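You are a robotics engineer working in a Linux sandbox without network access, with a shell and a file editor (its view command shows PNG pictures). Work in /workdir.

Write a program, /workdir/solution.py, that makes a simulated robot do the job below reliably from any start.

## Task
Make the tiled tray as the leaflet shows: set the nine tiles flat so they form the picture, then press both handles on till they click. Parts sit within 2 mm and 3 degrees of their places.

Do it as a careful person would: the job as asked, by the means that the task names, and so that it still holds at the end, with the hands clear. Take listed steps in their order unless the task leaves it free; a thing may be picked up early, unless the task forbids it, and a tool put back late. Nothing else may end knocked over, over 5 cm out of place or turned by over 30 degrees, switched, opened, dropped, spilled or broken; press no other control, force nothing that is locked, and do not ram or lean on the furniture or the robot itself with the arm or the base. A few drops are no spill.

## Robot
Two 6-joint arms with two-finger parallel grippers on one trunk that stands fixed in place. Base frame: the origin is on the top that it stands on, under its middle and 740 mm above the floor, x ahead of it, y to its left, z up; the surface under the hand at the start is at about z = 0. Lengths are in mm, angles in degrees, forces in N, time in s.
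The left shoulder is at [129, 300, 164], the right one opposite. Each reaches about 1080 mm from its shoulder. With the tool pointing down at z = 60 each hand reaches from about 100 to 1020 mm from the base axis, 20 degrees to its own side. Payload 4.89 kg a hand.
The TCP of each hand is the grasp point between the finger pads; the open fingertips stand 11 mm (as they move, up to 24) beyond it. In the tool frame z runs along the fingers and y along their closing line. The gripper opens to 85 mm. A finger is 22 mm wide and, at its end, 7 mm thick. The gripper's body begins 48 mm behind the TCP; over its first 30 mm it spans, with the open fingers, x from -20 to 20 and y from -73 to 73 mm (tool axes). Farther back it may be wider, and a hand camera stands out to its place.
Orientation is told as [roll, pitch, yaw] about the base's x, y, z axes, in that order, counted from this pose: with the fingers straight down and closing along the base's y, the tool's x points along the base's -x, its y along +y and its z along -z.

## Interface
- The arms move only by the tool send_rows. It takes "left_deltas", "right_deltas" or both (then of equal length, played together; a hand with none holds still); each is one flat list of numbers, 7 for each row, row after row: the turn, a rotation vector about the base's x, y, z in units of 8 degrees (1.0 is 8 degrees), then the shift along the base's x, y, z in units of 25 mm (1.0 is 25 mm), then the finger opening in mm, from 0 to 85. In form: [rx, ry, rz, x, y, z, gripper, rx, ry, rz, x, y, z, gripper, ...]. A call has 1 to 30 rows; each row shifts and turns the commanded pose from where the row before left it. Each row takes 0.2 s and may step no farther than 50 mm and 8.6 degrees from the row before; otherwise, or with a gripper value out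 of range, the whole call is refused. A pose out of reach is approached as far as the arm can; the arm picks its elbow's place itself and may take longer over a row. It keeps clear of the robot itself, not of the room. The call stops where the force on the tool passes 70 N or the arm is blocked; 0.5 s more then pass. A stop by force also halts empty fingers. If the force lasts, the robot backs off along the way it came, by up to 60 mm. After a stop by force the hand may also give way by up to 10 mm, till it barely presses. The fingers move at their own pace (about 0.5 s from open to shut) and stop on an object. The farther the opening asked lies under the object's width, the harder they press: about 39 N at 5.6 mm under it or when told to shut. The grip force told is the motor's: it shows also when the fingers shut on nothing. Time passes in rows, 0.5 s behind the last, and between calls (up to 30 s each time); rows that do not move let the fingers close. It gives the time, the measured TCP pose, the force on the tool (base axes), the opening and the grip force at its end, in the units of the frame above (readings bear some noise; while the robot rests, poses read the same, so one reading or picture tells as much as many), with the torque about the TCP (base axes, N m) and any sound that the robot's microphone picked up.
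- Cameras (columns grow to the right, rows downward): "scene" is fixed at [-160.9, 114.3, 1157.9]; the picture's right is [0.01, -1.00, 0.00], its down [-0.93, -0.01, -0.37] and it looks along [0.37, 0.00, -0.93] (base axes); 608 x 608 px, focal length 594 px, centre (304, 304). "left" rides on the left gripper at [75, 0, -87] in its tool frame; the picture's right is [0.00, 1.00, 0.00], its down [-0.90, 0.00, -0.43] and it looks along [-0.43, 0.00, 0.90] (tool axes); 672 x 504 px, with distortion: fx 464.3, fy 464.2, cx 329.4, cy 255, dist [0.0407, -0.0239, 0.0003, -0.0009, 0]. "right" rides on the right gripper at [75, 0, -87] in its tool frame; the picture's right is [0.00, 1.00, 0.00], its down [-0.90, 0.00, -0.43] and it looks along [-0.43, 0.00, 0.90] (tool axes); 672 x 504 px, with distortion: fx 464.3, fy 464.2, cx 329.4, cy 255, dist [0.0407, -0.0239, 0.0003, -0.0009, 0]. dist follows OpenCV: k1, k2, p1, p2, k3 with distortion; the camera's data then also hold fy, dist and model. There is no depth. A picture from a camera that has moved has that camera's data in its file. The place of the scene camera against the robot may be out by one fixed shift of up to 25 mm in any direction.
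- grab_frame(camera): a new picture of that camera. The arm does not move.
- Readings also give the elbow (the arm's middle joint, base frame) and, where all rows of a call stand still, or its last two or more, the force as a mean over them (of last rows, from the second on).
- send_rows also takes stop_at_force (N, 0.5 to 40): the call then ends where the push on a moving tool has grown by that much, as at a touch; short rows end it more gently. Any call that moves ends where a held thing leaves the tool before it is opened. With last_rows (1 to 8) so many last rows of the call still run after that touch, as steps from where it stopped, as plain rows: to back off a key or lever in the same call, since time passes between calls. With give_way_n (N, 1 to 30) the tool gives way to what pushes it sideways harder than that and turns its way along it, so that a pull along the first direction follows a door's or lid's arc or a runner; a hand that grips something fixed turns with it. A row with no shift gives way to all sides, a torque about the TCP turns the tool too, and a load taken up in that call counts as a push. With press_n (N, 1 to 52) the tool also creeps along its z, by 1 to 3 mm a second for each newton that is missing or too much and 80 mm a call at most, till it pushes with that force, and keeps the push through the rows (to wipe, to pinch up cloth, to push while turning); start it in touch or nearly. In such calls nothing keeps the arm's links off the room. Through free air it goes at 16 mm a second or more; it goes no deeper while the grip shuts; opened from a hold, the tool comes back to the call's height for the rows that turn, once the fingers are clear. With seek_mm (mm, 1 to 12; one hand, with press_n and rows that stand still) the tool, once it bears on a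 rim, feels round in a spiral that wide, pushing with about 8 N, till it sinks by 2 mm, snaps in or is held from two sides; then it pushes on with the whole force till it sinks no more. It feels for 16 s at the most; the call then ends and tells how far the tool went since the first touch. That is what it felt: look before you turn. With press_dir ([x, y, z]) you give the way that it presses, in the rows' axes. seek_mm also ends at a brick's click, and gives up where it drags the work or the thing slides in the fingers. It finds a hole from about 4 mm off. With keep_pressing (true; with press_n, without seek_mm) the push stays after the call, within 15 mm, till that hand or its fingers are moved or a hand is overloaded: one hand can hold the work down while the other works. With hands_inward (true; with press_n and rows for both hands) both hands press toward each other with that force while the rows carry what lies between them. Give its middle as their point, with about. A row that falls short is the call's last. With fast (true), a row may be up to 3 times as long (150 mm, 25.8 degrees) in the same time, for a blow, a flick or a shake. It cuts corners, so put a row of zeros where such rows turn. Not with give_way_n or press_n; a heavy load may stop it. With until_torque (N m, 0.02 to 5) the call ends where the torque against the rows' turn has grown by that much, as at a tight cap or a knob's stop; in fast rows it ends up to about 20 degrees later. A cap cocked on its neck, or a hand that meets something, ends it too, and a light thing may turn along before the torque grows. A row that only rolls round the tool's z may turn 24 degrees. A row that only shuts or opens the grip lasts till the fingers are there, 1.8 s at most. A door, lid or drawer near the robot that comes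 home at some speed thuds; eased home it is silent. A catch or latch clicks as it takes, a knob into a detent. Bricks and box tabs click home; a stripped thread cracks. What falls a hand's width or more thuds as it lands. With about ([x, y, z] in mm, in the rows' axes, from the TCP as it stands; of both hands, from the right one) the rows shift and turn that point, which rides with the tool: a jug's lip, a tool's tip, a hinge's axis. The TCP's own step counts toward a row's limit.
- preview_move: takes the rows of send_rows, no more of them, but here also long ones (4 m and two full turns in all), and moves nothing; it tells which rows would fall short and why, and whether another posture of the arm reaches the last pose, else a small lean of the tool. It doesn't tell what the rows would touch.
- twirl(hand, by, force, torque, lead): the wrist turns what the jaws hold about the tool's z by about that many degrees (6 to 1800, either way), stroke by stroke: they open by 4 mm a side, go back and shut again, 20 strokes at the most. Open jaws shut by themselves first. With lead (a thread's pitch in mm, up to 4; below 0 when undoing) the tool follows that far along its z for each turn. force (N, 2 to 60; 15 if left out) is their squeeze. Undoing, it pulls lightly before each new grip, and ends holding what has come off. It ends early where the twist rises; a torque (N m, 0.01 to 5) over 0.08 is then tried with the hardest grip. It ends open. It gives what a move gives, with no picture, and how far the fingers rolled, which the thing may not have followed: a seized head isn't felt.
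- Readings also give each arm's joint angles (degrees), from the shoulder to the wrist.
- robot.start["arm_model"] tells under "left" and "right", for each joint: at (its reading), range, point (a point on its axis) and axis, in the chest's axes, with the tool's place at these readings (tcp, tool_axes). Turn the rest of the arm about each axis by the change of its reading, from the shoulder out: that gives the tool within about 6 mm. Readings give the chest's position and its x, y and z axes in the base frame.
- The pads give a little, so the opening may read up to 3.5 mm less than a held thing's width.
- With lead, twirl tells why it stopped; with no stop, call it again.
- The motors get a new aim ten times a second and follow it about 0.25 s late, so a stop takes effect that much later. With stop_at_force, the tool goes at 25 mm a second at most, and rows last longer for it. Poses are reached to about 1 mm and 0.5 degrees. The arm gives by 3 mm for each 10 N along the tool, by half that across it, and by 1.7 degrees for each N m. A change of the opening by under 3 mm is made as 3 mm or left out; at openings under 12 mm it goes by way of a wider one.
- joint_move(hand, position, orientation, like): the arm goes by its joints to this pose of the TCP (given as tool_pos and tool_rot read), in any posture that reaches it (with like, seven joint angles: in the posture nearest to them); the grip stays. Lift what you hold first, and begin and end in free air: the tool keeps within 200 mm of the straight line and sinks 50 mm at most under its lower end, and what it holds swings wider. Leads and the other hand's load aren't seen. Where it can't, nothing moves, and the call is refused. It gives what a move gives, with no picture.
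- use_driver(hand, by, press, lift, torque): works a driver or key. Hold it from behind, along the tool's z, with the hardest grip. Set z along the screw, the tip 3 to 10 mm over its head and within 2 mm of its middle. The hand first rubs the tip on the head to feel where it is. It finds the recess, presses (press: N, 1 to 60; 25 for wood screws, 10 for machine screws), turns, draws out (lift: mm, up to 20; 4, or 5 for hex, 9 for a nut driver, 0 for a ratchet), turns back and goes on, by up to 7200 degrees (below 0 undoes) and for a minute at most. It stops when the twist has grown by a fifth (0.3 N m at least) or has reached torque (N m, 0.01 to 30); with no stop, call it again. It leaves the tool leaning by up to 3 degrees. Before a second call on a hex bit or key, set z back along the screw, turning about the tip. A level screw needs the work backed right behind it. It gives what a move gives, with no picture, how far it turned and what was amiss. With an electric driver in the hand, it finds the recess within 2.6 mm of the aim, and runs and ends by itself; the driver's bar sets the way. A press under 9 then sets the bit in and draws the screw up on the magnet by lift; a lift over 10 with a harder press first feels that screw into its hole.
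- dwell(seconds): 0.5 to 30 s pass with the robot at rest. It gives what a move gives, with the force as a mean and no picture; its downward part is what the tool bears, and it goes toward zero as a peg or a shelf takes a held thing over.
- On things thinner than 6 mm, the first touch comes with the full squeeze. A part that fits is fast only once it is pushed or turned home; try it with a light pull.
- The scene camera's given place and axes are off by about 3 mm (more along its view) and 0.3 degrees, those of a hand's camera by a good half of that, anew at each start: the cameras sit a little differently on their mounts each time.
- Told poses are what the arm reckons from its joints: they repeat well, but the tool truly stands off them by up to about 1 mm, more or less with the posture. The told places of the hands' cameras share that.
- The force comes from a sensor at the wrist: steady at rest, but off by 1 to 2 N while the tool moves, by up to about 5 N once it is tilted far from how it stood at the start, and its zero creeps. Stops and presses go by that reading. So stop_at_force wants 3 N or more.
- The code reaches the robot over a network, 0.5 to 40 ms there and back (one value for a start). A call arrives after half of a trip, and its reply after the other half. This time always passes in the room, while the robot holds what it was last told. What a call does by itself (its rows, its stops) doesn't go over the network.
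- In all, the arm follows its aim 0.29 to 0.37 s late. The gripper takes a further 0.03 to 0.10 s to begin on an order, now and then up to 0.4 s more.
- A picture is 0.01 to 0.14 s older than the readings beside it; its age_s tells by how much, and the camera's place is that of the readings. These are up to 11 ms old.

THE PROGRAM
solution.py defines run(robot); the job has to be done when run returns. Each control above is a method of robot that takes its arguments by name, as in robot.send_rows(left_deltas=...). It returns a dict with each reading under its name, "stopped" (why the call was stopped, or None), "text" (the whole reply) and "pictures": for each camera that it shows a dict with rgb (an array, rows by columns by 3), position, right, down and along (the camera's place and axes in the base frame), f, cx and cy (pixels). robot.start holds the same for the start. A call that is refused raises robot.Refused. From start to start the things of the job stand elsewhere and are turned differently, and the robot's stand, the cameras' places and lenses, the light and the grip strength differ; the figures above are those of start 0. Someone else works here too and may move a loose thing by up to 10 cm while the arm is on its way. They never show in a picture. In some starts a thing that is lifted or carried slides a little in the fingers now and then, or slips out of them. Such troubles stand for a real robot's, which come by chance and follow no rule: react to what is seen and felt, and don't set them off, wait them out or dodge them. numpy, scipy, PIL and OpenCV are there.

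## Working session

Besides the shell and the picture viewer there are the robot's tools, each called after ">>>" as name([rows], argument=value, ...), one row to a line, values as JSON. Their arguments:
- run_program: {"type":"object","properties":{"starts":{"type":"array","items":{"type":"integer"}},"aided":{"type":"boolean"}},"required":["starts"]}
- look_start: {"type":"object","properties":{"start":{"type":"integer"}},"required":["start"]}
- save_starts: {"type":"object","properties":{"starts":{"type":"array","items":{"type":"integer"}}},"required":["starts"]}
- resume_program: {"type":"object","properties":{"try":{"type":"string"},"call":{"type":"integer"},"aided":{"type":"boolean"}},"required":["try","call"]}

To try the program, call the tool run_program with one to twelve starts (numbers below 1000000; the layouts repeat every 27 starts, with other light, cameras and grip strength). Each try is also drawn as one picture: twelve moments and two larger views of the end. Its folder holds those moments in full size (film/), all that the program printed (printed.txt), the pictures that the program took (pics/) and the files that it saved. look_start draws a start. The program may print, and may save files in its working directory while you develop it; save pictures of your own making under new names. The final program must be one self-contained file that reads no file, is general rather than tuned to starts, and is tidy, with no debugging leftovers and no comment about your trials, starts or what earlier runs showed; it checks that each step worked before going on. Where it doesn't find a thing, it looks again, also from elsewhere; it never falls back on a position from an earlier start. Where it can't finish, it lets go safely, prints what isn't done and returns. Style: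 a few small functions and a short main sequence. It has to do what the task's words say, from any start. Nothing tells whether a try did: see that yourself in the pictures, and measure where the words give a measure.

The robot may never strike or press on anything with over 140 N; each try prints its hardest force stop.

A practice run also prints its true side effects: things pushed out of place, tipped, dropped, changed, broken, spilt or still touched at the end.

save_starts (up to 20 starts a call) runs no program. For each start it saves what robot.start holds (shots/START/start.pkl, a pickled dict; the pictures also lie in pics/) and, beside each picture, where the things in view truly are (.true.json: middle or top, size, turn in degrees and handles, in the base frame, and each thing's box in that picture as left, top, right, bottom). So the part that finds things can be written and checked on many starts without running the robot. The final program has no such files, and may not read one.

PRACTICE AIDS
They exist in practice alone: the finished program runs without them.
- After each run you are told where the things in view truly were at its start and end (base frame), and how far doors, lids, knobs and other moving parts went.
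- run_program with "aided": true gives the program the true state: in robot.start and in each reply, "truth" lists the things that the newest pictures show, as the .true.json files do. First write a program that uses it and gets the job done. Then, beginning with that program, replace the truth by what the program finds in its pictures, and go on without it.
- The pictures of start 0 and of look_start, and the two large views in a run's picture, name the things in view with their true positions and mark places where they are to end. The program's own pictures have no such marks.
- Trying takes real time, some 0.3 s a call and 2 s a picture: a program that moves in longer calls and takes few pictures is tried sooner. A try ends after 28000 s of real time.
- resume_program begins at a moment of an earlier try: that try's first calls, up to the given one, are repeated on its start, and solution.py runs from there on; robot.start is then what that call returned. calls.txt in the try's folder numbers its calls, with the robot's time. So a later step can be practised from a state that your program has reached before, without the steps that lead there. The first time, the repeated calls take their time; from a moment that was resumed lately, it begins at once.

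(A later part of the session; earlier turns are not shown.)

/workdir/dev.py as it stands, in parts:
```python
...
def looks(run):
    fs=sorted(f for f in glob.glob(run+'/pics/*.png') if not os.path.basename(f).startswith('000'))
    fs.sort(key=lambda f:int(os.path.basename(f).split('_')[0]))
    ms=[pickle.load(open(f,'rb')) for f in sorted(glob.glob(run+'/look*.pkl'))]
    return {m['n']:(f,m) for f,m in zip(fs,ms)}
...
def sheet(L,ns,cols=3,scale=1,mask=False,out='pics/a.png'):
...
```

>>> run_program(starts=[0,12,3,5])

```text
start 0: the program ran to its end; ended at 690 s after 575 calls; force stops 0; side effects: none; picture: runs/020_start0/film.png
truly, at the start (base frame, mm): oak board middle [337.0, -23.0, 12.0], turned 179.0 degrees; sun tile middle [260.0, -336.0, 5.0], turned -121.0 degrees; flag tile middle [441.0, 246.0, 5.0], turned 43.0 degrees; swallow tile middle [313.0, 134.0, 5.0], turned 76.0 degrees; foresail tile middle [122.0, -108.0, 5.0], turned 29.0 degrees; mainsail tile middle [147.0, 169.0, 5.0], turned 3.0 degrees; lighthouse tile middle [157.0, 70.0, 5.0], turned -75.0 degrees; sardine tile middle [277.0, -188.0, 5.0], turned 95.0 degrees; hull tile middle [264.0, -478.0, 5.0], turned -86.0 degrees; wave tile middle [267.0, 440.0, 5.0], turned -18.0 degrees; tray handle middle [322.0, 303.0, 8.0], turned -66.0 degrees; tray handle middle [172.0, -326.0, 8.0], turned -1.0 degrees; grout box middle [692.0, 457.0, 85.0], turned -86.0 degrees; leaflet middle [605.0, -83.0, 133.0], turned -81.0 degrees
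truly, at the end (base frame, mm): oak board middle [337.0, -23.0, 12.0], turned 179.0 degrees; sun tile middle [390.0, -78.0, 19.0], turned 179.0 degrees; flag tile middle [336.0, -78.0, 19.0], turned 179.0 degrees; swallow tile middle [281.0, -77.0, 19.0], turned 179.0 degrees; foresail tile middle [391.0, -25.0, 19.0], turned 179.0 degrees; mainsail tile middle [337.0, -23.0, 19.0], turned 179.0 degrees; lighthouse tile middle [282.0, -22.0, 19.0], turned 179.0 degrees; sardine tile middle [392.0, 29.0, 19.0], turned 179.0 degrees; hull tile middle [338.0, 31.0, 19.0], turned 179.0 degrees; wave tile middle [284.0, 32.0, 19.0], turned 178.0 degrees; tray handle middle [444.0, -25.0, 35.0], turned -1.0 degrees; tray handle middle [230.0, -21.0, 35.0], turned -1.0 degrees
handle look 56 [-0.24 -1.15  0.    0.07  0.    0.  ] 0.85
plan second handle: left pick [360.42 320.93  28.6  114.14 -24.  ] put [319.55 185.4   20.1   32.5   70.  ] previews 243 looks 56 t 586.7 cpu 60
    fit second handle look 57 [-1.68 -0.   -0.04  0.03 -0.38 -0.  ] 0.93
  picked second handle gap 17.9 dz [ 0.   -0.07  0.5 ]
  board by right [336.79 -23.26   0.   179.06   0.     0.  ] look 58
    fit sun look 58 [-0.42 -0.46  0.    0.31  0.    0.  ] 0.97
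    fit swallow look 58 [-0.03  0.43  0.   -0.12  0.    0.  ] 0.96
    fit flag look 58 [-0.48 -0.14  0.   -0.23  0.    0.  ] 0.97
    fit foresail look 58 [0.08 0.33 0.   0.07 0.   0.  ] 0.96
    fit lighthouse look 58 [ 0.42 -0.54  0.   -0.14  0.    0.  ] 0.96
    fit mainsail look 58 [-0.39 -0.32  0.    0.43  0.    0.  ] 0.95
    fit sardine look 58 [-0.59  0.49  0.    0.07  0.    0.  ] 0.96
    fit wave look 58 [ 0.02 -0.42  0.   -0.86  0.    0.  ] 0.97
    fit hull look 58 [-0.58 -0.26  0.   -0.33  0.    0.  ] 0.96
    fit first handle look 58 [ 0.01 -1.19  0.   -0.23  0.    0.  ] 0.84
plan second handle: right pick [280.   210.    50.46 122.5    0.  ] put [443.77 -25.01  64.46  89.06   0.  ] previews 249 looks 58 t 633.6 cpu 62
    fit second handle look 59 [-1.23  0.36  0.    0.07  0.    0.  ] 0.97
  picked second handle gap 14.0 dz [0.34 0.   0.14]
  aim board [0.11 0.75 0.05] held [  0.34   0.    50.6    0.     0.   180.  ]
  TOP 10.700000000000102 [-0.35 -3.3  10.7  -0.11  0.1 ]
  DOWN [ 0.45  0.3   8.9   0.09 -0.3 ]
  PEG [0. 0. 0. 0. 0.] [ 0.75  1.2   1.2  -0.01 -0.3 ]
   !! t 674.3 right [443.7 -25.1  79.7  89.2   0.1] gap 0.0 ['heard: snap']
  PRESS 15 [ 0.05  0.56 -0.1   0.09  0.1 ] snap
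  board by right [336.72 -23.39   0.   179.09   0.     0.  ] look 61
    fit sun look 61 [-0.47 -0.44  0.    0.31  0.    0.  ] 0.97
    fit swallow look 61 [-0.09  0.45  0.   -0.12  0.    0.  ] 0.96
    fit flag look 61 [-0.53 -0.13  0.   -0.23  0.    0.  ] 0.97
    fit foresail look 61 [0.03 0.35 0.   0.07 0.   0.  ] 0.96
    fit lighthouse look 61 [ 0.36 -0.52  0.   -0.11  0.    0.  ] 0.97
    fit mainsail look 61 [-0.45 -0.29  0.    0.41  0.    0.  ] 0.95
    fit sardine look 61 [-0.68  0.5   0.    0.09  0.    0.  ] 0.96
    fit wave look 61 [-0.03 -0.41  0.   -0.85  0.    0.  ] 0.97
    fit hull look 61 [-0.65 -0.25  0.   -0.33  0.    0.  ] 0.96
    fit first handle look 61 [-0.09 -1.05  0.   -0.13  0.    0.  ] 0.85
    fit second handle look 61 [0.3  1.02 0.   0.62 0.   0.  ] 0.93
The tray is made.

start 12: the program ran to its end; ended at 252 s after 123 calls; force stops 0; side effects: none; picture: runs/020_start12/film.png
truly, at the start (base frame, mm): oak board middle [329.0, 193.0, 12.0], turned -93.0 degrees; sun tile middle [282.0, -14.0, 5.0], turned -151.0 degrees; flag tile middle [228.0, 418.0, 5.0], turned 26.0 degrees; swallow tile middle [444.0, 517.0, 5.0], turned 133.0 degrees; foresail tile middle [159.0, 118.0, 5.0], turned -98.0 degrees; mainsail tile middle [108.0, 29.0, 5.0], turned 167.0 degrees; lighthouse tile middle [242.0, 574.0, 5.0], turned 102.0 degrees; sardine tile middle [273.0, -324.0, 5.0], turned 134.0 degrees; hull tile middle [367.0, -148.0, 5.0], turned 81.0 degrees; wave tile middle [364.0, 382.0, 5.0], turned 36.0 degrees; tray handle middle [179.0, 506.0, 21.0], turned -76.0 degrees; tray handle middle [101.0, -83.0, 8.0], turned -8.0 degrees; felt pad box middle [642.0, -311.0, 55.0], turned -100.0 degrees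; cork sheet box middle [642.0, -303.0, 20.0], turned -94.0 degrees; grout box middle [692.0, 657.0, 85.0], turned -86.0 degrees; leaflet middle [613.0, 136.0, 133.0], turned -96.0 degrees
truly, at the end (base frame, mm): oak board middle [329.0, 193.0, 12.0], turned -93.0 degrees; sun tile middle [335.0, 72.0, 19.0], turned -134.0 degrees; flag tile middle [228.0, 418.0, 5.0], turned 26.0 degrees; swallow tile middle [444.0, 517.0, 5.0], turned 133.0 degrees; foresail tile middle [159.0, 118.0, 5.0], turned -98.0 degrees; mainsail tile middle [108.0, 29.0, 5.0], turned 167.0 degrees; lighthouse tile middle [242.0, 574.0, 5.0], turned 102.0 degrees; sardine tile middle [273.0, -324.0, 5.0], turned 134.0 degrees; hull tile middle [367.0, -148.0, 5.0], turned 81.0 degrees; wave tile middle [364.0, 382.0, 5.0], turned 36.0 degrees; tray handle middle [179.0, 506.0, 21.0], turned -76.0 degrees; tray handle middle [101.0, -83.0, 8.0], turned -8.0 degrees

   lighthouse [240.87 574.74  10.   102.03   0.     0.  ]
   swallow [444.2  517.15  10.   133.59   0.     0.  ]
   wave [363.88 383.02  10.    35.39   0.     0.  ]
   first handle [177.76 505.96   0.    13.91   0.     0.  ]
   hull [ 368.19 -147.56   10.     81.48    0.      0.  ]
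   second handle [ 78.67 -80.2    9.91  81.88   0.    94.  ]
   foresail [161.26 116.95  10.   -97.35   0.     0.  ]
   mainsail [108.25  29.23  10.   166.6    0.     0.  ]
   sardine [ 274.09 -325.64   10.    134.26    0.      0.  ]
   sun [ 335.89   72.29   23.18 -133.97   -0.36   -0.46]
plan sun: none previews 37 looks 30 t 227.9 cpu 83
plan sun: none previews 37 looks 30 t 227.9 cpu 83
Setback: no arm can take the sun
survey: looks 31 board [329.84 193.39   0.   -93.15   0.     0.  ] missing []
   flag [227.34 417.13  10.    26.19   0.     0.  ]
   lighthouse [240.87 574.74  10.   102.03   0.     0.  ]
   swallow [444.2  517.15  10.   133.59   0.     0.  ]
   wave [363.88 383.02  10.    35.39   0.     0.  ]
   first handle [177.76 505.96   0.    13.91   0.     0.  ]
   hull [ 368.03 -147.33   10.     81.48    0.      0.  ]
   second handle [ 78.67 -80.2    9.91  81.88   0.    94.  ]
   foresail [161.06 117.1   10.   -97.34   0.     0.  ]
   mainsail [108.25  29.23  10.   166.6    0.     0.  ]
   sardine [ 274.09 -325.64   10.    134.26    0.      0.  ]
   sun [ 335.76   72.42   22.68 -133.95    0.     -0.54]
plan sun: none previews 38 looks 31 t 232.8 cpu 86
plan sun: none previews 38 looks 31 t 232.8 cpu 87
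Setback: no arm can take the sun
survey: looks 32 board [329.84 193.39   0.   -93.15   0.     0.  ] missing []
   flag [227.34 417.13  10.    26.19   0.     0.  ]
   lighthouse [240.87 574.74  10.   102.03   0.     0.  ]
   swallow [444.2  517.15  10.   133.59   0.     0.  ]
   wave [363.88 383.02  10.    35.39   0.     0.  ]
   first handle [177.76 505.96   0.    13.91   0.     0.  ]
   hull [ 367.9  -147.42   10.     81.45    0.      0.  ]
   second handle [ 78.67 -80.2    9.91  81.88   0.    94.  ]
   foresail [161.19 116.79  10.   -97.32   0.     0.  ]
   mainsail [108.25  29.23  10.   166.6    0.     0.  ]
   sardine [ 274.09 -325.64   10.    134.26    0.      0.  ]
   sun [ 335.72   72.11   22.92 -133.99   -0.01   -2.31]
plan sun: none previews 39 looks 32 t 237.8 cpu 89
plan sun: none previews 39 looks 32 t 237.8 cpu 89
Setback: no arm can take the sun
Not done: sun, swallow, flag, foresail, lighthouse, mainsail, sardine, wave, hull, first handle, second handle.

start 3: the program ran to its end; ended at 903 s after 650 calls; force stops 0; side effects: none; picture: runs/020_start3/film.png
truly, at the start (base frame, mm): oak board middle [345.0, -124.0, 12.0], turned -91.0 degrees; sun tile middle [416.0, -298.0, 5.0], turned -35.0 degrees; flag tile middle [223.0, 82.0, 5.0], turned 25.0 degrees; foresail tile middle [178.0, -223.0, 5.0], turned 85.0 degrees; mainsail tile middle [325.0, 268.0, 5.0], turned 146.0 degrees; lighthouse tile middle [426.0, 97.0, 5.0], turned 9.0 degrees; hull tile middle [394.0, -426.0, 5.0], turned -134.0 degrees; wave tile middle [327.0, 168.0, 5.0], turned -100.0 degrees; tray handle middle [88.0, 228.0, 8.0], turned 29.0 degrees; tray handle middle [216.0, -490.0, 8.0], turned -102.0 degrees; leaflet middle [597.0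, -218.0, 133.0], turned -88.0 degrees; grout box middle [692.0, 357.0, 85.0], turned -86.0 degrees
truly, at the end (base frame, mm): oak board middle [345.0, -124.0, 12.0], turned -91.0 degrees; sun tile middle [400.0, -70.0, 19.0], turned -91.0 degrees; flag tile middle [399.0, -125.0, 19.0], turned -91.0 degrees; swallow tile middle [398.0, -179.0, 19.0], turned -91.0 degrees; foresail tile middle [345.0, -70.0, 19.0], turned -91.0 degrees; mainsail tile middle [345.0, -124.0, 19.0], turned -91.0 degrees; lighthouse tile middle [344.0, -178.0, 19.0], turned -91.0 degrees; sardine tile middle [292.0, -68.0, 19.0], turned -92.0 degrees; hull tile middle [290.0, -123.0, 19.0], turned -91.0 degrees; wave tile middle [290.0, -177.0, 19.0], turned -91.0 degrees; tray handle middle [347.0, -17.0, 35.0], turned 89.0 degrees; tray handle middle [342.0, -231.0, 35.0], turned 88.0 degrees
.  ] 0.96
    fit first handle look 81 [-0.14 -0.95  0.   -0.51  0.    0.  ] 0.90
plan second handle: right pick [ 106.04  191.02   28.6  -150.64  -24.  ] put [115.81 164.36  20.1   43.36  70.  ] previews 207 looks 81 t 813.5 cpu 72
    fit second handle look 82 [ 0.25  0.04  0.51  0.03 -0.4  -0.  ] 0.95
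  picked second handle gap 18.1 dz [0.   0.   0.06]
  board by right [ 344.35 -123.45    0.    -91.08    0.      0.  ] look 83
    fit sun look 83 [-0.49 -0.27  0.   -0.18  0.    0.  ] 0.97
    fit swallow look 83 [0.06 0.48 0.   0.39 0.   0.  ] 0.97
    fit flag look 83 [-0.   -0.23  0.    0.36  0.    0.  ] 0.97
    fit foresail look 83 [-0.   -0.52  0.    0.14  0.    0.  ] 0.97
    fit lighthouse look 83 [-0.21  0.55  0.    0.14  0.    0.  ] 0.97
    fit mainsail look 83 [0.39 0.02 0.   0.07 0.   0.  ] 0.97
    fit sardine look 83 [-0.12  0.13  0.   -0.24  0.    0.  ] 0.96
    fit wave look 83 [ 0.56  0.2   0.   -0.01  0.    0.  ] 0.97
    fit hull look 83 [ 0.41 -0.34  0.   -0.23  0.    0.  ] 0.96
    fit first handle look 83 [-0.05 -1.06  0.   -0.39  0.    0.  ] 0.90
plan second handle: right pick [130.   120.    50.46 133.36   0.  ] put [346.38 -16.46  64.46 178.92   0.  ] previews 212 looks 83 t 845.9 cpu 74
    fit second handle look 84 [-1.35  6.94  0.   -6.22  0.    0.  ] 0.95
  picked second handle gap 14.0 dz [ 0.18 -0.   -0.06]
  aim board [-0.04 -0.09 -0.14] held [  0.18  -0.    50.4   -0.     0.   180.  ]
  TOP 10.200000000000315 [ 4.18 -0.67 10.2  -0.08 -0.2 ]
  PEG [0. 0. 0. 0. 0.] [-0.42 -0.27  1.3  -0.08  0.  ]
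   !! t 884.5 right [346.3 -17.   80.2 178.7   0.1] gap 0.0 ['heard: snap']
  PRESS 15 [-0.24 -0.57  0.4  -0.08  0.1 ] snap
  board by right [ 344.06 -123.4     0.    -91.11    0.      0.  ] look 86
    fit sun look 86 [-0.43 -0.27  0.   -0.19  0.    0.  ] 0.97
    fit swallow look 86 [0.01 0.43 0.   0.38 0.   0.  ] 0.97
    fit flag look 86 [ 0.04 -0.26  0.    0.32  0.    0.  ] 0.97
    fit foresail look 86 [ 0.05 -0.47  0.    0.11  0.    0.  ] 0.96
    fit lighthouse look 86 [-0.25  0.57  0.    0.15  0.    0.  ] 0.97
    fit mainsail look 86 [0.41 0.05 0.   0.02 0.   0.  ] 0.97
    fit sardine look 86 [-0.1   0.17  0.   -0.21  0.    0.  ] 0.96
    fit wave look 86 [ 0.53  0.24  0.   -0.02  0.    0.  ] 0.97
    fit hull look 86 [ 0.42 -0.3   0.   -0.25  0.    0.  ] 0.96
    fit first handle look 86 [-0.16 -0.96  0.   -0.32  0.    0.  ] 0.90
    fit second handle look 86 [-0.1   1.26  0.   -0.18  0.    0.  ] 0.90
The tray is made.

start 5: the program ran to its end; ended at 728 s after 436 calls; force stops 0; side effects: none; picture: runs/020_start5/film.png
truly, at the start (base frame, mm): oak board middle [302.0, -116.0, 12.0], turned -90.0 degrees; sun tile middle [452.0, -359.0, 5.0], turned -96.0 degrees; flag tile middle [319.0, 95.0, 5.0], turned 161.0 degrees; swallow tile middle [237.0, 53.0, 5.0], turned -3.0 degrees; foresail tile middle [77.0, -181.0, 5.0], turned -102.0 degrees; mainsail tile middle [359.0, 314.0, 5.0], turned 157.0 degrees; lighthouse tile middle [113.0, -36.0, 5.0], turned 143.0 degrees; sardine tile middle [446.0, -280.0, 5.0], turned -119.0 degrees; wave tile middle [401.0, 99.0, 5.0], turned 95.0 degrees; tray handle middle [349.0, 200.0, 8.0], turned 102.0 degrees; tray handle middle [229.0, -593.0, 8.0], turned -52.0 degrees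; leaflet middle [589.0, 0.0, 133.0], turned -83.0 degrees; grout box middle [692.0, 357.0, 85.0], turned -86.0 degrees; felt pad box middle [642.0, -611.0, 55.0], turned -100.0 degrees
truly, at the end (base frame, mm): oak board middle [302.0, -116.0, 12.0], turned -90.0 degrees; sun tile middle [356.0, -61.0, 19.0], turned -90.0 degrees; flag tile middle [356.0, -116.0, 19.0], turned -90.0 degrees; swallow tile middle [356.0, -170.0, 19.0], turned -90.0 degrees; foresail tile middle [301.0, -62.0, 19.0], turned -90.0 degrees; mainsail tile middle [302.0, -116.0, 19.0], turned -90.0 degrees; lighthouse tile middle [302.0, -171.0, 19.0], turned -90.0 degrees; sardine tile middle [247.0, -62.0, 19.0], turned -90.0 degrees; hull tile middle [248.0, -116.0, 19.0], turned -89.0 degrees; wave tile middle [248.0, -171.0, 19.0], turned -90.0 degrees; tray handle middle [301.0, -9.0, 35.0], turned 90.0 degrees; tray handle middle [303.0, -223.0, 35.0], turned 90.0 degrees
0.49 -1.1   0.    0.22  0.    0.  ] 0.91
plan second handle: left pick [391.49 211.05  28.6  -77.39 -24.  ] put [294.52 254.26  20.1    7.46  70.  ] previews 97 looks 60 t 638.8 cpu 58
    fit second handle look 61 [ 1.93 -0.13 -1.87  0.01 -0.17 -0.  ] 0.95
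  picked second handle gap 17.9 dz [ 0.   -0.88  0.31]
  board by left [ 302.01 -116.21    0.    -89.55    0.      0.  ] look 62
    fit sun look 62 [-0.19  0.28  0.   -0.18  0.    0.  ] 0.97
    fit swallow look 62 [ 0.06 -0.47  0.   -0.14  0.    0.  ] 0.96
    fit flag look 62 [ 0.5   0.16  0.   -0.01  0.    0.  ] 0.97
    fit foresail look 62 [-0.29 -0.26  0.   -0.15  0.    0.  ] 0.96
    fit lighthouse look 62 [ 0.45  0.04  0.   -0.29  0.    0.  ] 0.96
    fit mainsail look 62 [-0.11  0.09  0.   -0.06  0.    0.  ] 0.96
    fit sardine look 62 [-0.15 -0.42  0.   -0.17  0.    0.  ] 0.96
    fit wave look 62 [0.54 0.26 0.   0.08 0.   0.  ] 0.96
    fit hull look 62 [-0.09  0.43  0.    0.14  0.    0.  ] 0.95
    fit first handle look 62 [-0.49 -1.16  0.    0.41  0.    0.  ] 0.91
plan second handle: left pick [280.   210.    50.46 -82.54   0.  ] put [301.18  -9.21  64.46   0.45   0.  ] previews 102 looks 62 t 670.0 cpu 60
    fit second handle look 63 [ 0.04  2.74  0.   -2.78  0.    0.  ] 0.98
  picked second handle gap 14.1 dz [ 0.17 -0.   -0.46]
  aim board [-0.02  0.25  0.04] held [  0.17  -0.    50.   180.     0.   180.  ]
  TOP 10.1000000000002 [-3.52 -0.31 10.1   0.31  0.  ]
  DOWN [ 0.08 -0.21  8.3  -0.19  0.  ]
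  PEG [0. 0. 0. 0. 0.] [ 0.18 -0.31  1.2  -0.19  0.  ]
   !! t 711.5 left [302.1 -10.1  80.1   0.8  -0.1] gap 0.0 ['heard: snap']
  PRESS 15 [ 0.75 -0.91  0.3   0.31 -0.1 ] snap
  board by left [ 302.11 -116.3     0.    -89.54    0.      0.  ] look 65
    fit sun look 65 [-0.21  0.3   0.   -0.16  0.    0.  ] 0.97
    fit swallow look 65 [ 0.09 -0.43  0.   -0.13  0.    0.  ] 0.96
    fit flag look 65 [ 0.49  0.19  0.   -0.    0.    0.  ] 0.96
    fit foresail look 65 [-0.3  -0.26  0.   -0.16  0.    0.  ] 0.95
    fit lighthouse look 65 [ 0.47  0.03  0.   -0.3   0.    0.  ] 0.96
    fit mainsail look 65 [-0.11  0.09  0.   -0.07  0.    0.  ] 0.96
    fit sardine look 65 [-0.17 -0.45  0.   -0.16  0.    0.  ] 0.96
    fit wave look 65 [0.56 0.24 0.   0.08 0.   0.  ] 0.96
    fit hull look 65 [-0.09  0.41  0.    0.15  0.    0.  ] 0.95
    fit first handle look 65 [-0.57 -1.14  0.    0.4   0.    0.  ] 0.92
    fit second handle look 65 [-0.1   0.89  0.    0.05  0.    0.  ] 0.92
The tray is made.
```

```bash
cd /workdir; cat > log.sh <<'E'
for d in runs/$1_start*; do echo "=== $d"; grep -E "Setback|!!|TAMP|  DOWN|PEG|PRESS|TOP|^plan|Not done|made|Error|survey" $d/printed.txt | cut -c1-${2:-200}; done
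E
grep -v "^   [a-z]" runs/020_start12/printed.txt | head -50 | cut -c1-250; sh log.sh 020 | grep -v "^plan.*pick" | awk '/start12/{s=1} /start[035]/{s=0} !s'
```

```text
survey: looks 11 board [329. 193.   0. -93.   0.   0.] missing ['sardine']
plan sun: left pick [283.38 -15.01  25.5  -61.03   0.  ] put [386.28 244.57  39.5   -3.     0.  ] previews 16 looks 11 t 100.5 cpu 41
calibrated left [-0.15 -0.47  1.77 -0.01  0.05  0.11] board [329.59 193.45   0.   -93.09   0.     0.  ]
  board by left [329.84 193.39   0.   -93.15   0.     0.  ] look 18
    fit sun look 19 [ 0.06 -1.68  0.    0.05  0.    0.  ] 0.97
  picked sun gap 49.9 dz [-0.   -0.49  0.2 ]
   !! t 146.7 left [368.1 152.9  62.  -23.5   0. ] gap 41.9 ['stopped in row 7 (left hand): the held thing left the tool; the commanded pose is now the measured one']
Setback: the left arm stopped on its way: stopped in row 7 (left hand): the held thing left the tool; the commanded pose is now the measured one
survey: looks 26 board [329.84 193.39   0.   -93.15   0.     0.  ] missing []
plan sun: none previews 33 looks 26 t 206.0 cpu 71
plan sun: none previews 33 looks 26 t 206.0 cpu 71
Setback: no arm can take the sun
survey: looks 27 board [329.84 193.39   0.   -93.15   0.     0.  ] missing []
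plan sun: none previews 34 looks 27 t 214.6 cpu 74
plan sun: none previews 34 looks 27 t 214.6 cpu 74
Setback: no arm can take the sun
survey: looks 28 board [329.84 193.39   0.   -93.15   0.     0.  ] missing []
plan sun: none previews 35 looks 28 t 219.1 cpu 77
plan sun: none previews 35 looks 28 t 219.1 cpu 77
Setback: no arm can take the sun
survey: looks 29 board [329.84 193.39   0.   -93.15   0.     0.  ] missing []
plan sun: none previews 36 looks 29 t 223.4 cpu 80
plan sun: none previews 36 looks 29 t 223.4 cpu 80
Setback: no arm can take the sun
survey: looks 30 board [329.84 193.39   0.   -93.15   0.     0.  ] missing []
plan sun: none previews 37 looks 30 t 227.9 cpu 83
plan sun: none previews 37 looks 30 t 227.9 cpu 83
Setback: no arm can take the sun
survey: looks 31 board [329.84 193.39   0.   -93.15   0.     0.  ] missing []
plan sun: none previews 38 looks 31 t 232.8 cpu 86
plan sun: none previews 38 looks 31 t 232.8 cpu 87
Setback: no arm can take the sun
survey: looks 32 board [329.84 193.39   0.   -93.15   0.     0.  ] missing []
plan sun: none previews 39 looks 32 t 237.8 cpu 89
plan sun: none previews 39 looks 32 t 237.8 cpu 89
Setback: no arm can take the sun
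Not done: sun, swallow, flag, foresail, lighthouse, mainsail, sardine, wave, hull, first handle, second handle.
=== runs/020_start0
survey: looks 8 board [ 337.  -23.    0. -180.    0.    0.] missing []
  DOWN True [-0.23 -0.32 -0.1   0.15 -0.1 ] [-0.1  0.5  1. ]
  TAMP sun True [ 0.61  0.1   0.44  0.41 -0.1 ]
  DOWN True [-0.08  1.28  2.2  -0.07  0.2 ] [ 0.   0.7 -0.9]
  TAMP swallow True [ 0.14 -0.14  0.34  0.05  0.  ]
  DOWN True [-0.01  0.36  3.4  -0.09 -0.1 ] [-0.6  0.   0.3]
  TAMP flag True [ 0.3  -0.07  0.44  0.29  0.2 ]
  DOWN True [0.34 0.25 3.69 0.19 0.1 ] [0.  0.4 0.7]
  TAMP foresail True [ 0.7  -0.68  0.34 -0.01  0.1 ]
  DOWN True [-0.09 -0.64  0.2   0.07  0.2 ] [-0.2  0.2  0.9]
  TAMP lighthouse True [-0.32  0.52  0.24 -0.26 -0.2 ]
  DOWN True [ 0.33 -0.33  3.9  -0.   -0.  ] [-0.4  0.4  0. ]
  TAMP mainsail True [-0.39 -0.3   0.04 -0.09  0.  ]
  DOWN True [0.16 0.71 2.   0.15 0.3 ] [-0.2  1.  -1. ]
  TAMP sardine True [-0.28 -0.01 -0.26 -0.03  0.2 ]
  DOWN True [-0.29  0.5   3.9  -0.08 -0.1 ] [-0.4  0.1  0.4]
  TAMP wave True [-0.59  0.48 -0.26  0.07  0.  ]
plan hull: none previews 85 looks 46 t 411.6 cpu 51
  DOWN True [-0.08 -0.79  3.    0.01  0.  ] [-0.6 -0.3 -1.1]
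  TAMP hull True [-0.28 -0.19  0.14 -0.23  0.  ]
  TOP 9.900000000000063 [-0.04 -2.66  9.9   0.31 -0.2 ]
  PEG [0. 0. 0. 0. 0.] [-0.04 -0.06  2.8  -0.29 -0.3 ]
   !! t 567.9 right [229.8 -20.9  79.8  88.9  -0.1] gap 0.0 ['heard: snap']
  PRESS 15 [ 0.05  0.51  0.   -0.29 -0.1 ] snap
  TOP 10.700000000000102 [-0.35 -3.3  10.7  -0.11  0.1 ]
  DOWN [ 0.45  0.3   8.9   0.09 -0.3 ]
  PEG [0. 0. 0. 0. 0.] [ 0.75  1.2   1.2  -0.01 -0.3 ]
   !! t 674.3 right [443.7 -25.1  79.7  89.2   0.1] gap 0.0 ['heard: snap']
  PRESS 15 [ 0.05  0.56 -0.1   0.09  0.1 ] snap
The tray is made.
=== runs/020_start3
survey: looks 8 board [ 345. -127.    0.  -93.    0.    0.] missing []
  DOWN True [-0.29 -0.45  3.1   0.06 -0.1 ] [ 0.2 -0.8 -0.2]
  TAMP sun True [ 0.09  0.53  0.44 -0.02 -0.1 ]
  DOWN True [ 0.08 -0.72  3.11  0.23 -0.1 ] [-0.3 -0.3  0.7]
  TAMP swallow True [ 0.78  0.17  0.34 -0.2   0.2 ]
   !! t 208.2 right [311.9   4.4  59.2 -23.2   0.1] gap 42.1 ['stopped in row 8 (right hand): the held thing left the tool; the commanded pose is now the measured one']
Setback: the right arm stopped on its way: stopped in row 8 (right hand): the held thing left the tool; the commanded pose is now the measured one
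survey: looks 23 board [ 344.29 -123.23    0.    -91.      0.      0.  ] missing []
  DOWN True [-0.1   0.17  3.5  -0.2  -0.  ] [-0.3 -0.2  0. ]
  TAMP flag True [-0.52 -0.16  0.44  0.05  0.  ]
   !! t 306.1 left [ 176.  -222.8   55.2   -4.7    0. ] gap 42.1 ['stopped in row 5 (left hand): the held thing left the tool; the commanded pose is now the measured one']
Setback: the left arm stopped on its way: stopped in row 5 (left hand): the held thing left the tool; the commanded pose is now the measured one
survey: looks 36 board [ 343.4  -124.59    0.    -90.91    0.      0.  ] missing []
  DOWN True [ 0.02 -0.05 -0.1   0.07 -0.1 ] [ 0.  -0.4  1.2]
  TAMP foresail True [ 0.35 -0.29  0.44  0.26  0.3 ]
  DOWN True [0.38 0.61 0.6  0.1  0.1 ] [-0.2 -0.1  1.1]
  TAMP lighthouse True [ 0.19  0.05  0.24 -0.19 -0.1 ]
  DOWN True [ 0.17  0.01  3.6   0.15 -0.2 ] [-0.2 -0.2  1.6]
  TAMP mainsail True [ 0.01 -0.03  0.44 -0.04 -0.2 ]
plan sardine: none previews 87 looks 46 t 420.6 cpu 53
  DOWN True [-0.37  0.05  2.8  -0.09 -0.  ] [-0.8  0.   1.2]
  TAMP sardine True [ 0.34 -0.29  0.54  0.21 -0.2 ]
   !! t 488.2 left [326.7 167.1  56.   -9.7  -0.1] gap 42.1 ['stopped in row 4 (left hand): the held thing left the tool; the commanded pose is now the measured one']
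Setback: the left arm stopped on its way: stopped in row 4 (left hand): the held thing left the tool; the commanded pose is now the measured one
survey: looks 52 board [ 344.3  -124.55    0.    -91.21    0.      0.  ] missing []
  DOWN True [ 0.   -0.76  3.    0.03  0.1 ] [-1.2 -0.4  1.3]
  TAMP wave True [ 0.74 -0.29  0.34  0.34 -0.2 ]
   !! t 563.7 right [ 393.4 -425.3   57.6  -44.5    0.1] gap 42.4 ['stopped in row 5 (right hand): the held thing left the tool; the commanded pose is now the measured one']
Setback: the right arm stopped on its way: stopped in row 5 (right hand): the held thing left the tool; the commanded pose is now the measured one
survey: looks 59 board [ 343.74 -123.47    0.    -91.05    0.      0.  ] missing []
  DOWN True [ 0.16  0.18  3.4  -0.18 -0.1 ] [-0.4  0.4  1. ]
  TAMP hull True [ 0.73 -0.11  0.24  0.07  0.2 ]
   !! t 630.3 right [ 150.2  -548.6    46.9  -107.04   54.2 ] gap 10.5 ['stopped in row 1 (right hand): the held thing left the tool; the commanded pose is now the measured one']
Setback: the right arm stopped on its way: stopped in row 1 (right hand): the held thing left the tool; the commanded pose is now the measured one
survey: looks 66 board [ 344.13 -123.28    0.    -91.09    0.      0.  ] missing []
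plan first handle: none previews 158 looks 67 t 642.1 cpu 63
   !! t 688.0 right [ 381.1  -667.9   183.    -10.34  -24.3 ] gap 9.2 ['stopped in row 4 (right hand): the held thing left the tool; the commanded pose is now the measured one']
Setback: the right arm stopped on its way: stopped in row 4 (right hand): the held thing left the tool; the commanded pose is now the measured one
survey: looks 71 board [ 344.11 -123.4     0.    -91.04    0.      0.  ] missing []
  TOP True [-3.67  0.26 15.4  -0.08  0.  ]
Setback: the first handle has moved in the fingers
survey: looks 77 board [ 343.79 -123.26    0.    -91.02    0.      0.  ] missing []
  TOP 10.20000000000028 [-3.34  0.39 10.2  -0.09 -0.1 ]
  PEG [0. 0. 0. 0. 0.] [ 0.46 -0.11  1.6  -0.09  0.1 ]
  PRESS 15 [ 0.37  0.39  1.6  -0.09 -0.2 ] 
   !! t 809.6 right [ 341.9 -230.1   80.4   -1.3    0. ] gap 0.0 ['heard: snap']
  PRESS 25 [ 0.37  0.19  0.6  -0.09  0.  ] snap
  TOP 10.200000000000315 [ 4.18 -0.67 10.2  -0.08 -0.2 ]
  PEG [0. 0. 0. 0. 0.] [-0.42 -0.27  1.3  -0.08  0.  ]
   !! t 884.5 right [346.3 -17.   80.2 178.7   0.1] gap 0.0 ['heard: snap']
  PRESS 15 [-0.24 -0.57  0.4  -0.08  0.1 ] snap
The tray is made.
=== runs/020_start5
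survey: looks 8 board [ 305. -119.    0.  -90.    0.    0.] missing []
  DOWN True [ 0.67  0.21  5.3   0.05 -0.4 ] [-0.1  0.4  0.6]
  TAMP sun True [-0.45  0.46 -0.06  0.02  0.1 ]
  DOWN True [ 0.12  0.14  0.2  -0.08 -0.1 ] [-0.2 -0.3  1. ]
  TAMP swallow True [ 0.22  0.46 -0.06 -0.09 -0.2 ]
  DOWN True [ 0.17  0.21  1.3   0.03 -0.4 ] [-0.5  0.  -1. ]
  TAMP flag True [ 0.01 -0.3   0.24  0.14 -0.2 ]
  DOWN True [-0.1  -0.14  3.    0.16  0.2 ] [ 0.9 -0.2  0.4]
  TAMP foresail True [-0.67  0.45  0.14  0.1  -0.1 ]
   !! t 319.6 left [ 293.9 -167.4   66.    85.3    0.2] gap 42.2 ['stopped in row 19 (left hand): the held thing left the tool; the commanded pose is now the measured one']
Setback: the left arm stopped on its way: stopped in row 19 (left hand): the held thing left the tool; the commanded pose is now the measured one
survey: looks 36 board [ 302.24 -115.95    0.    -89.6     0.      0.  ] missing []
  DOWN True [-0.18  0.04  4.03  0.01  0.24] [-0.3  0.2  0.6]
  TAMP lighthouse True [-0.18 -0.1   0.34  0.15  0.  ]
  DOWN True [ 1.01  0.12  3.6  -0.21 -0.3 ] [-0.4 -0.1  0.7]
  TAMP mainsail True [ 0.49 -1.    0.24  0.11  0.1 ]
  DOWN True [ 0.61  0.08  0.1  -0.05 -0.1 ] [-0.3  0.1  0.4]
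  TAMP sardine True [-0.47 -0.22  0.04 -0.28  0.1 ]
  DOWN True [-0.43 -0.16  0.3   0.03  0.3 ] [-0.4 -0.3  0.8]
  TAMP wave True [ 0.5  -0.08  0.14  0.24 -0.  ]
  DOWN True [ 0.78 -0.56  2.9  -0.01  0.  ] [-0.5 -0.4  0.3]
  TAMP hull True [-0.17 -0.06  0.24 -0.04  0.  ]
  TOP 10.000000000000156 [ 3.5  -0.6  10.    0.14 -0.1 ]
  DOWN [ 0.2  -0.2   8.1  -0.26  0.2 ]
  PEG [0. 0. 0. 0. 0.] [-0.   -0.3   1.1  -0.26  0.3 ]
   !! t 631.8 left [ 301.6 -222.8   80.2 -179.2   -0.1] gap 0.0 ['heard: snap']
  PRESS 15 [-0.97  0.39  0.4   0.34 -0.1 ] snap
  TOP 10.1000000000002 [-3.52 -0.31 10.1   0.31  0.  ]
  DOWN [ 0.08 -0.21  8.3  -0.19  0.  ]
  PEG [0. 0. 0. 0. 0.] [ 0.18 -0.31  1.2  -0.19  0.  ]
   !! t 711.5 left [302.1 -10.1  80.1   0.8  -0.1] gap 0.0 ['heard: snap']
  PRESS 15 [ 0.75 -0.91  0.3   0.31 -0.1 ] snap
The tray is made.
```

```bash
cd /workdir && cat > t17.py <<'E'
exec(open('dev.py').read())
L=looks('runs/020_start12')
sheet(L,list(range(1,12))+list(range(20,28)),cols=4,scale=.7)
E
python3 t17.py; head -12 runs/020_start12/printed.txt; ls runs/020_start12/*.png
```

```text
survey: looks 11 board [329. 193.   0. -93.   0.   0.] missing ['sardine']
   flag [227.74 418.09  10.    26.13   0.     0.  ]
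   lighthouse [241.42 575.94  10.   102.02   0.     0.  ]
   swallow [445.07 518.03  10.   133.47   0.     0.  ]
   wave [365.34 382.58  10.    35.5    0.     0.  ]
   first handle [178.24 505.69   0.    13.94   0.     0.  ]
   sun [ 283.38  -15.01   10.   -151.03    0.      0.  ]
   hull [ 367.62 -149.05   10.     81.26    0.      0.  ]
   second handle [ 78.72 -80.69   9.91  81.9    0.    94.  ]
   foresail [160.64 116.54  10.   -97.52   0.     0.  ]
   mainsail [109.14  28.84  10.   166.59   0.     0.  ]
plan sun: left pick [283.38 -15.01  25.5  -61.03   0.  ] put [386.28 244.57  39.5   -3.     0.  ] previews 16 looks 11 t 100.5 cpu 41
runs/020_start12/film.png
runs/020_start12/map011.png
runs/020_start12/map026.png
runs/020_start12/map027.png
runs/020_start12/map028.png
runs/020_start12/map029.png
runs/020_start12/map030.png
runs/020_start12/map031.png
runs/020_start12/map032.png
```

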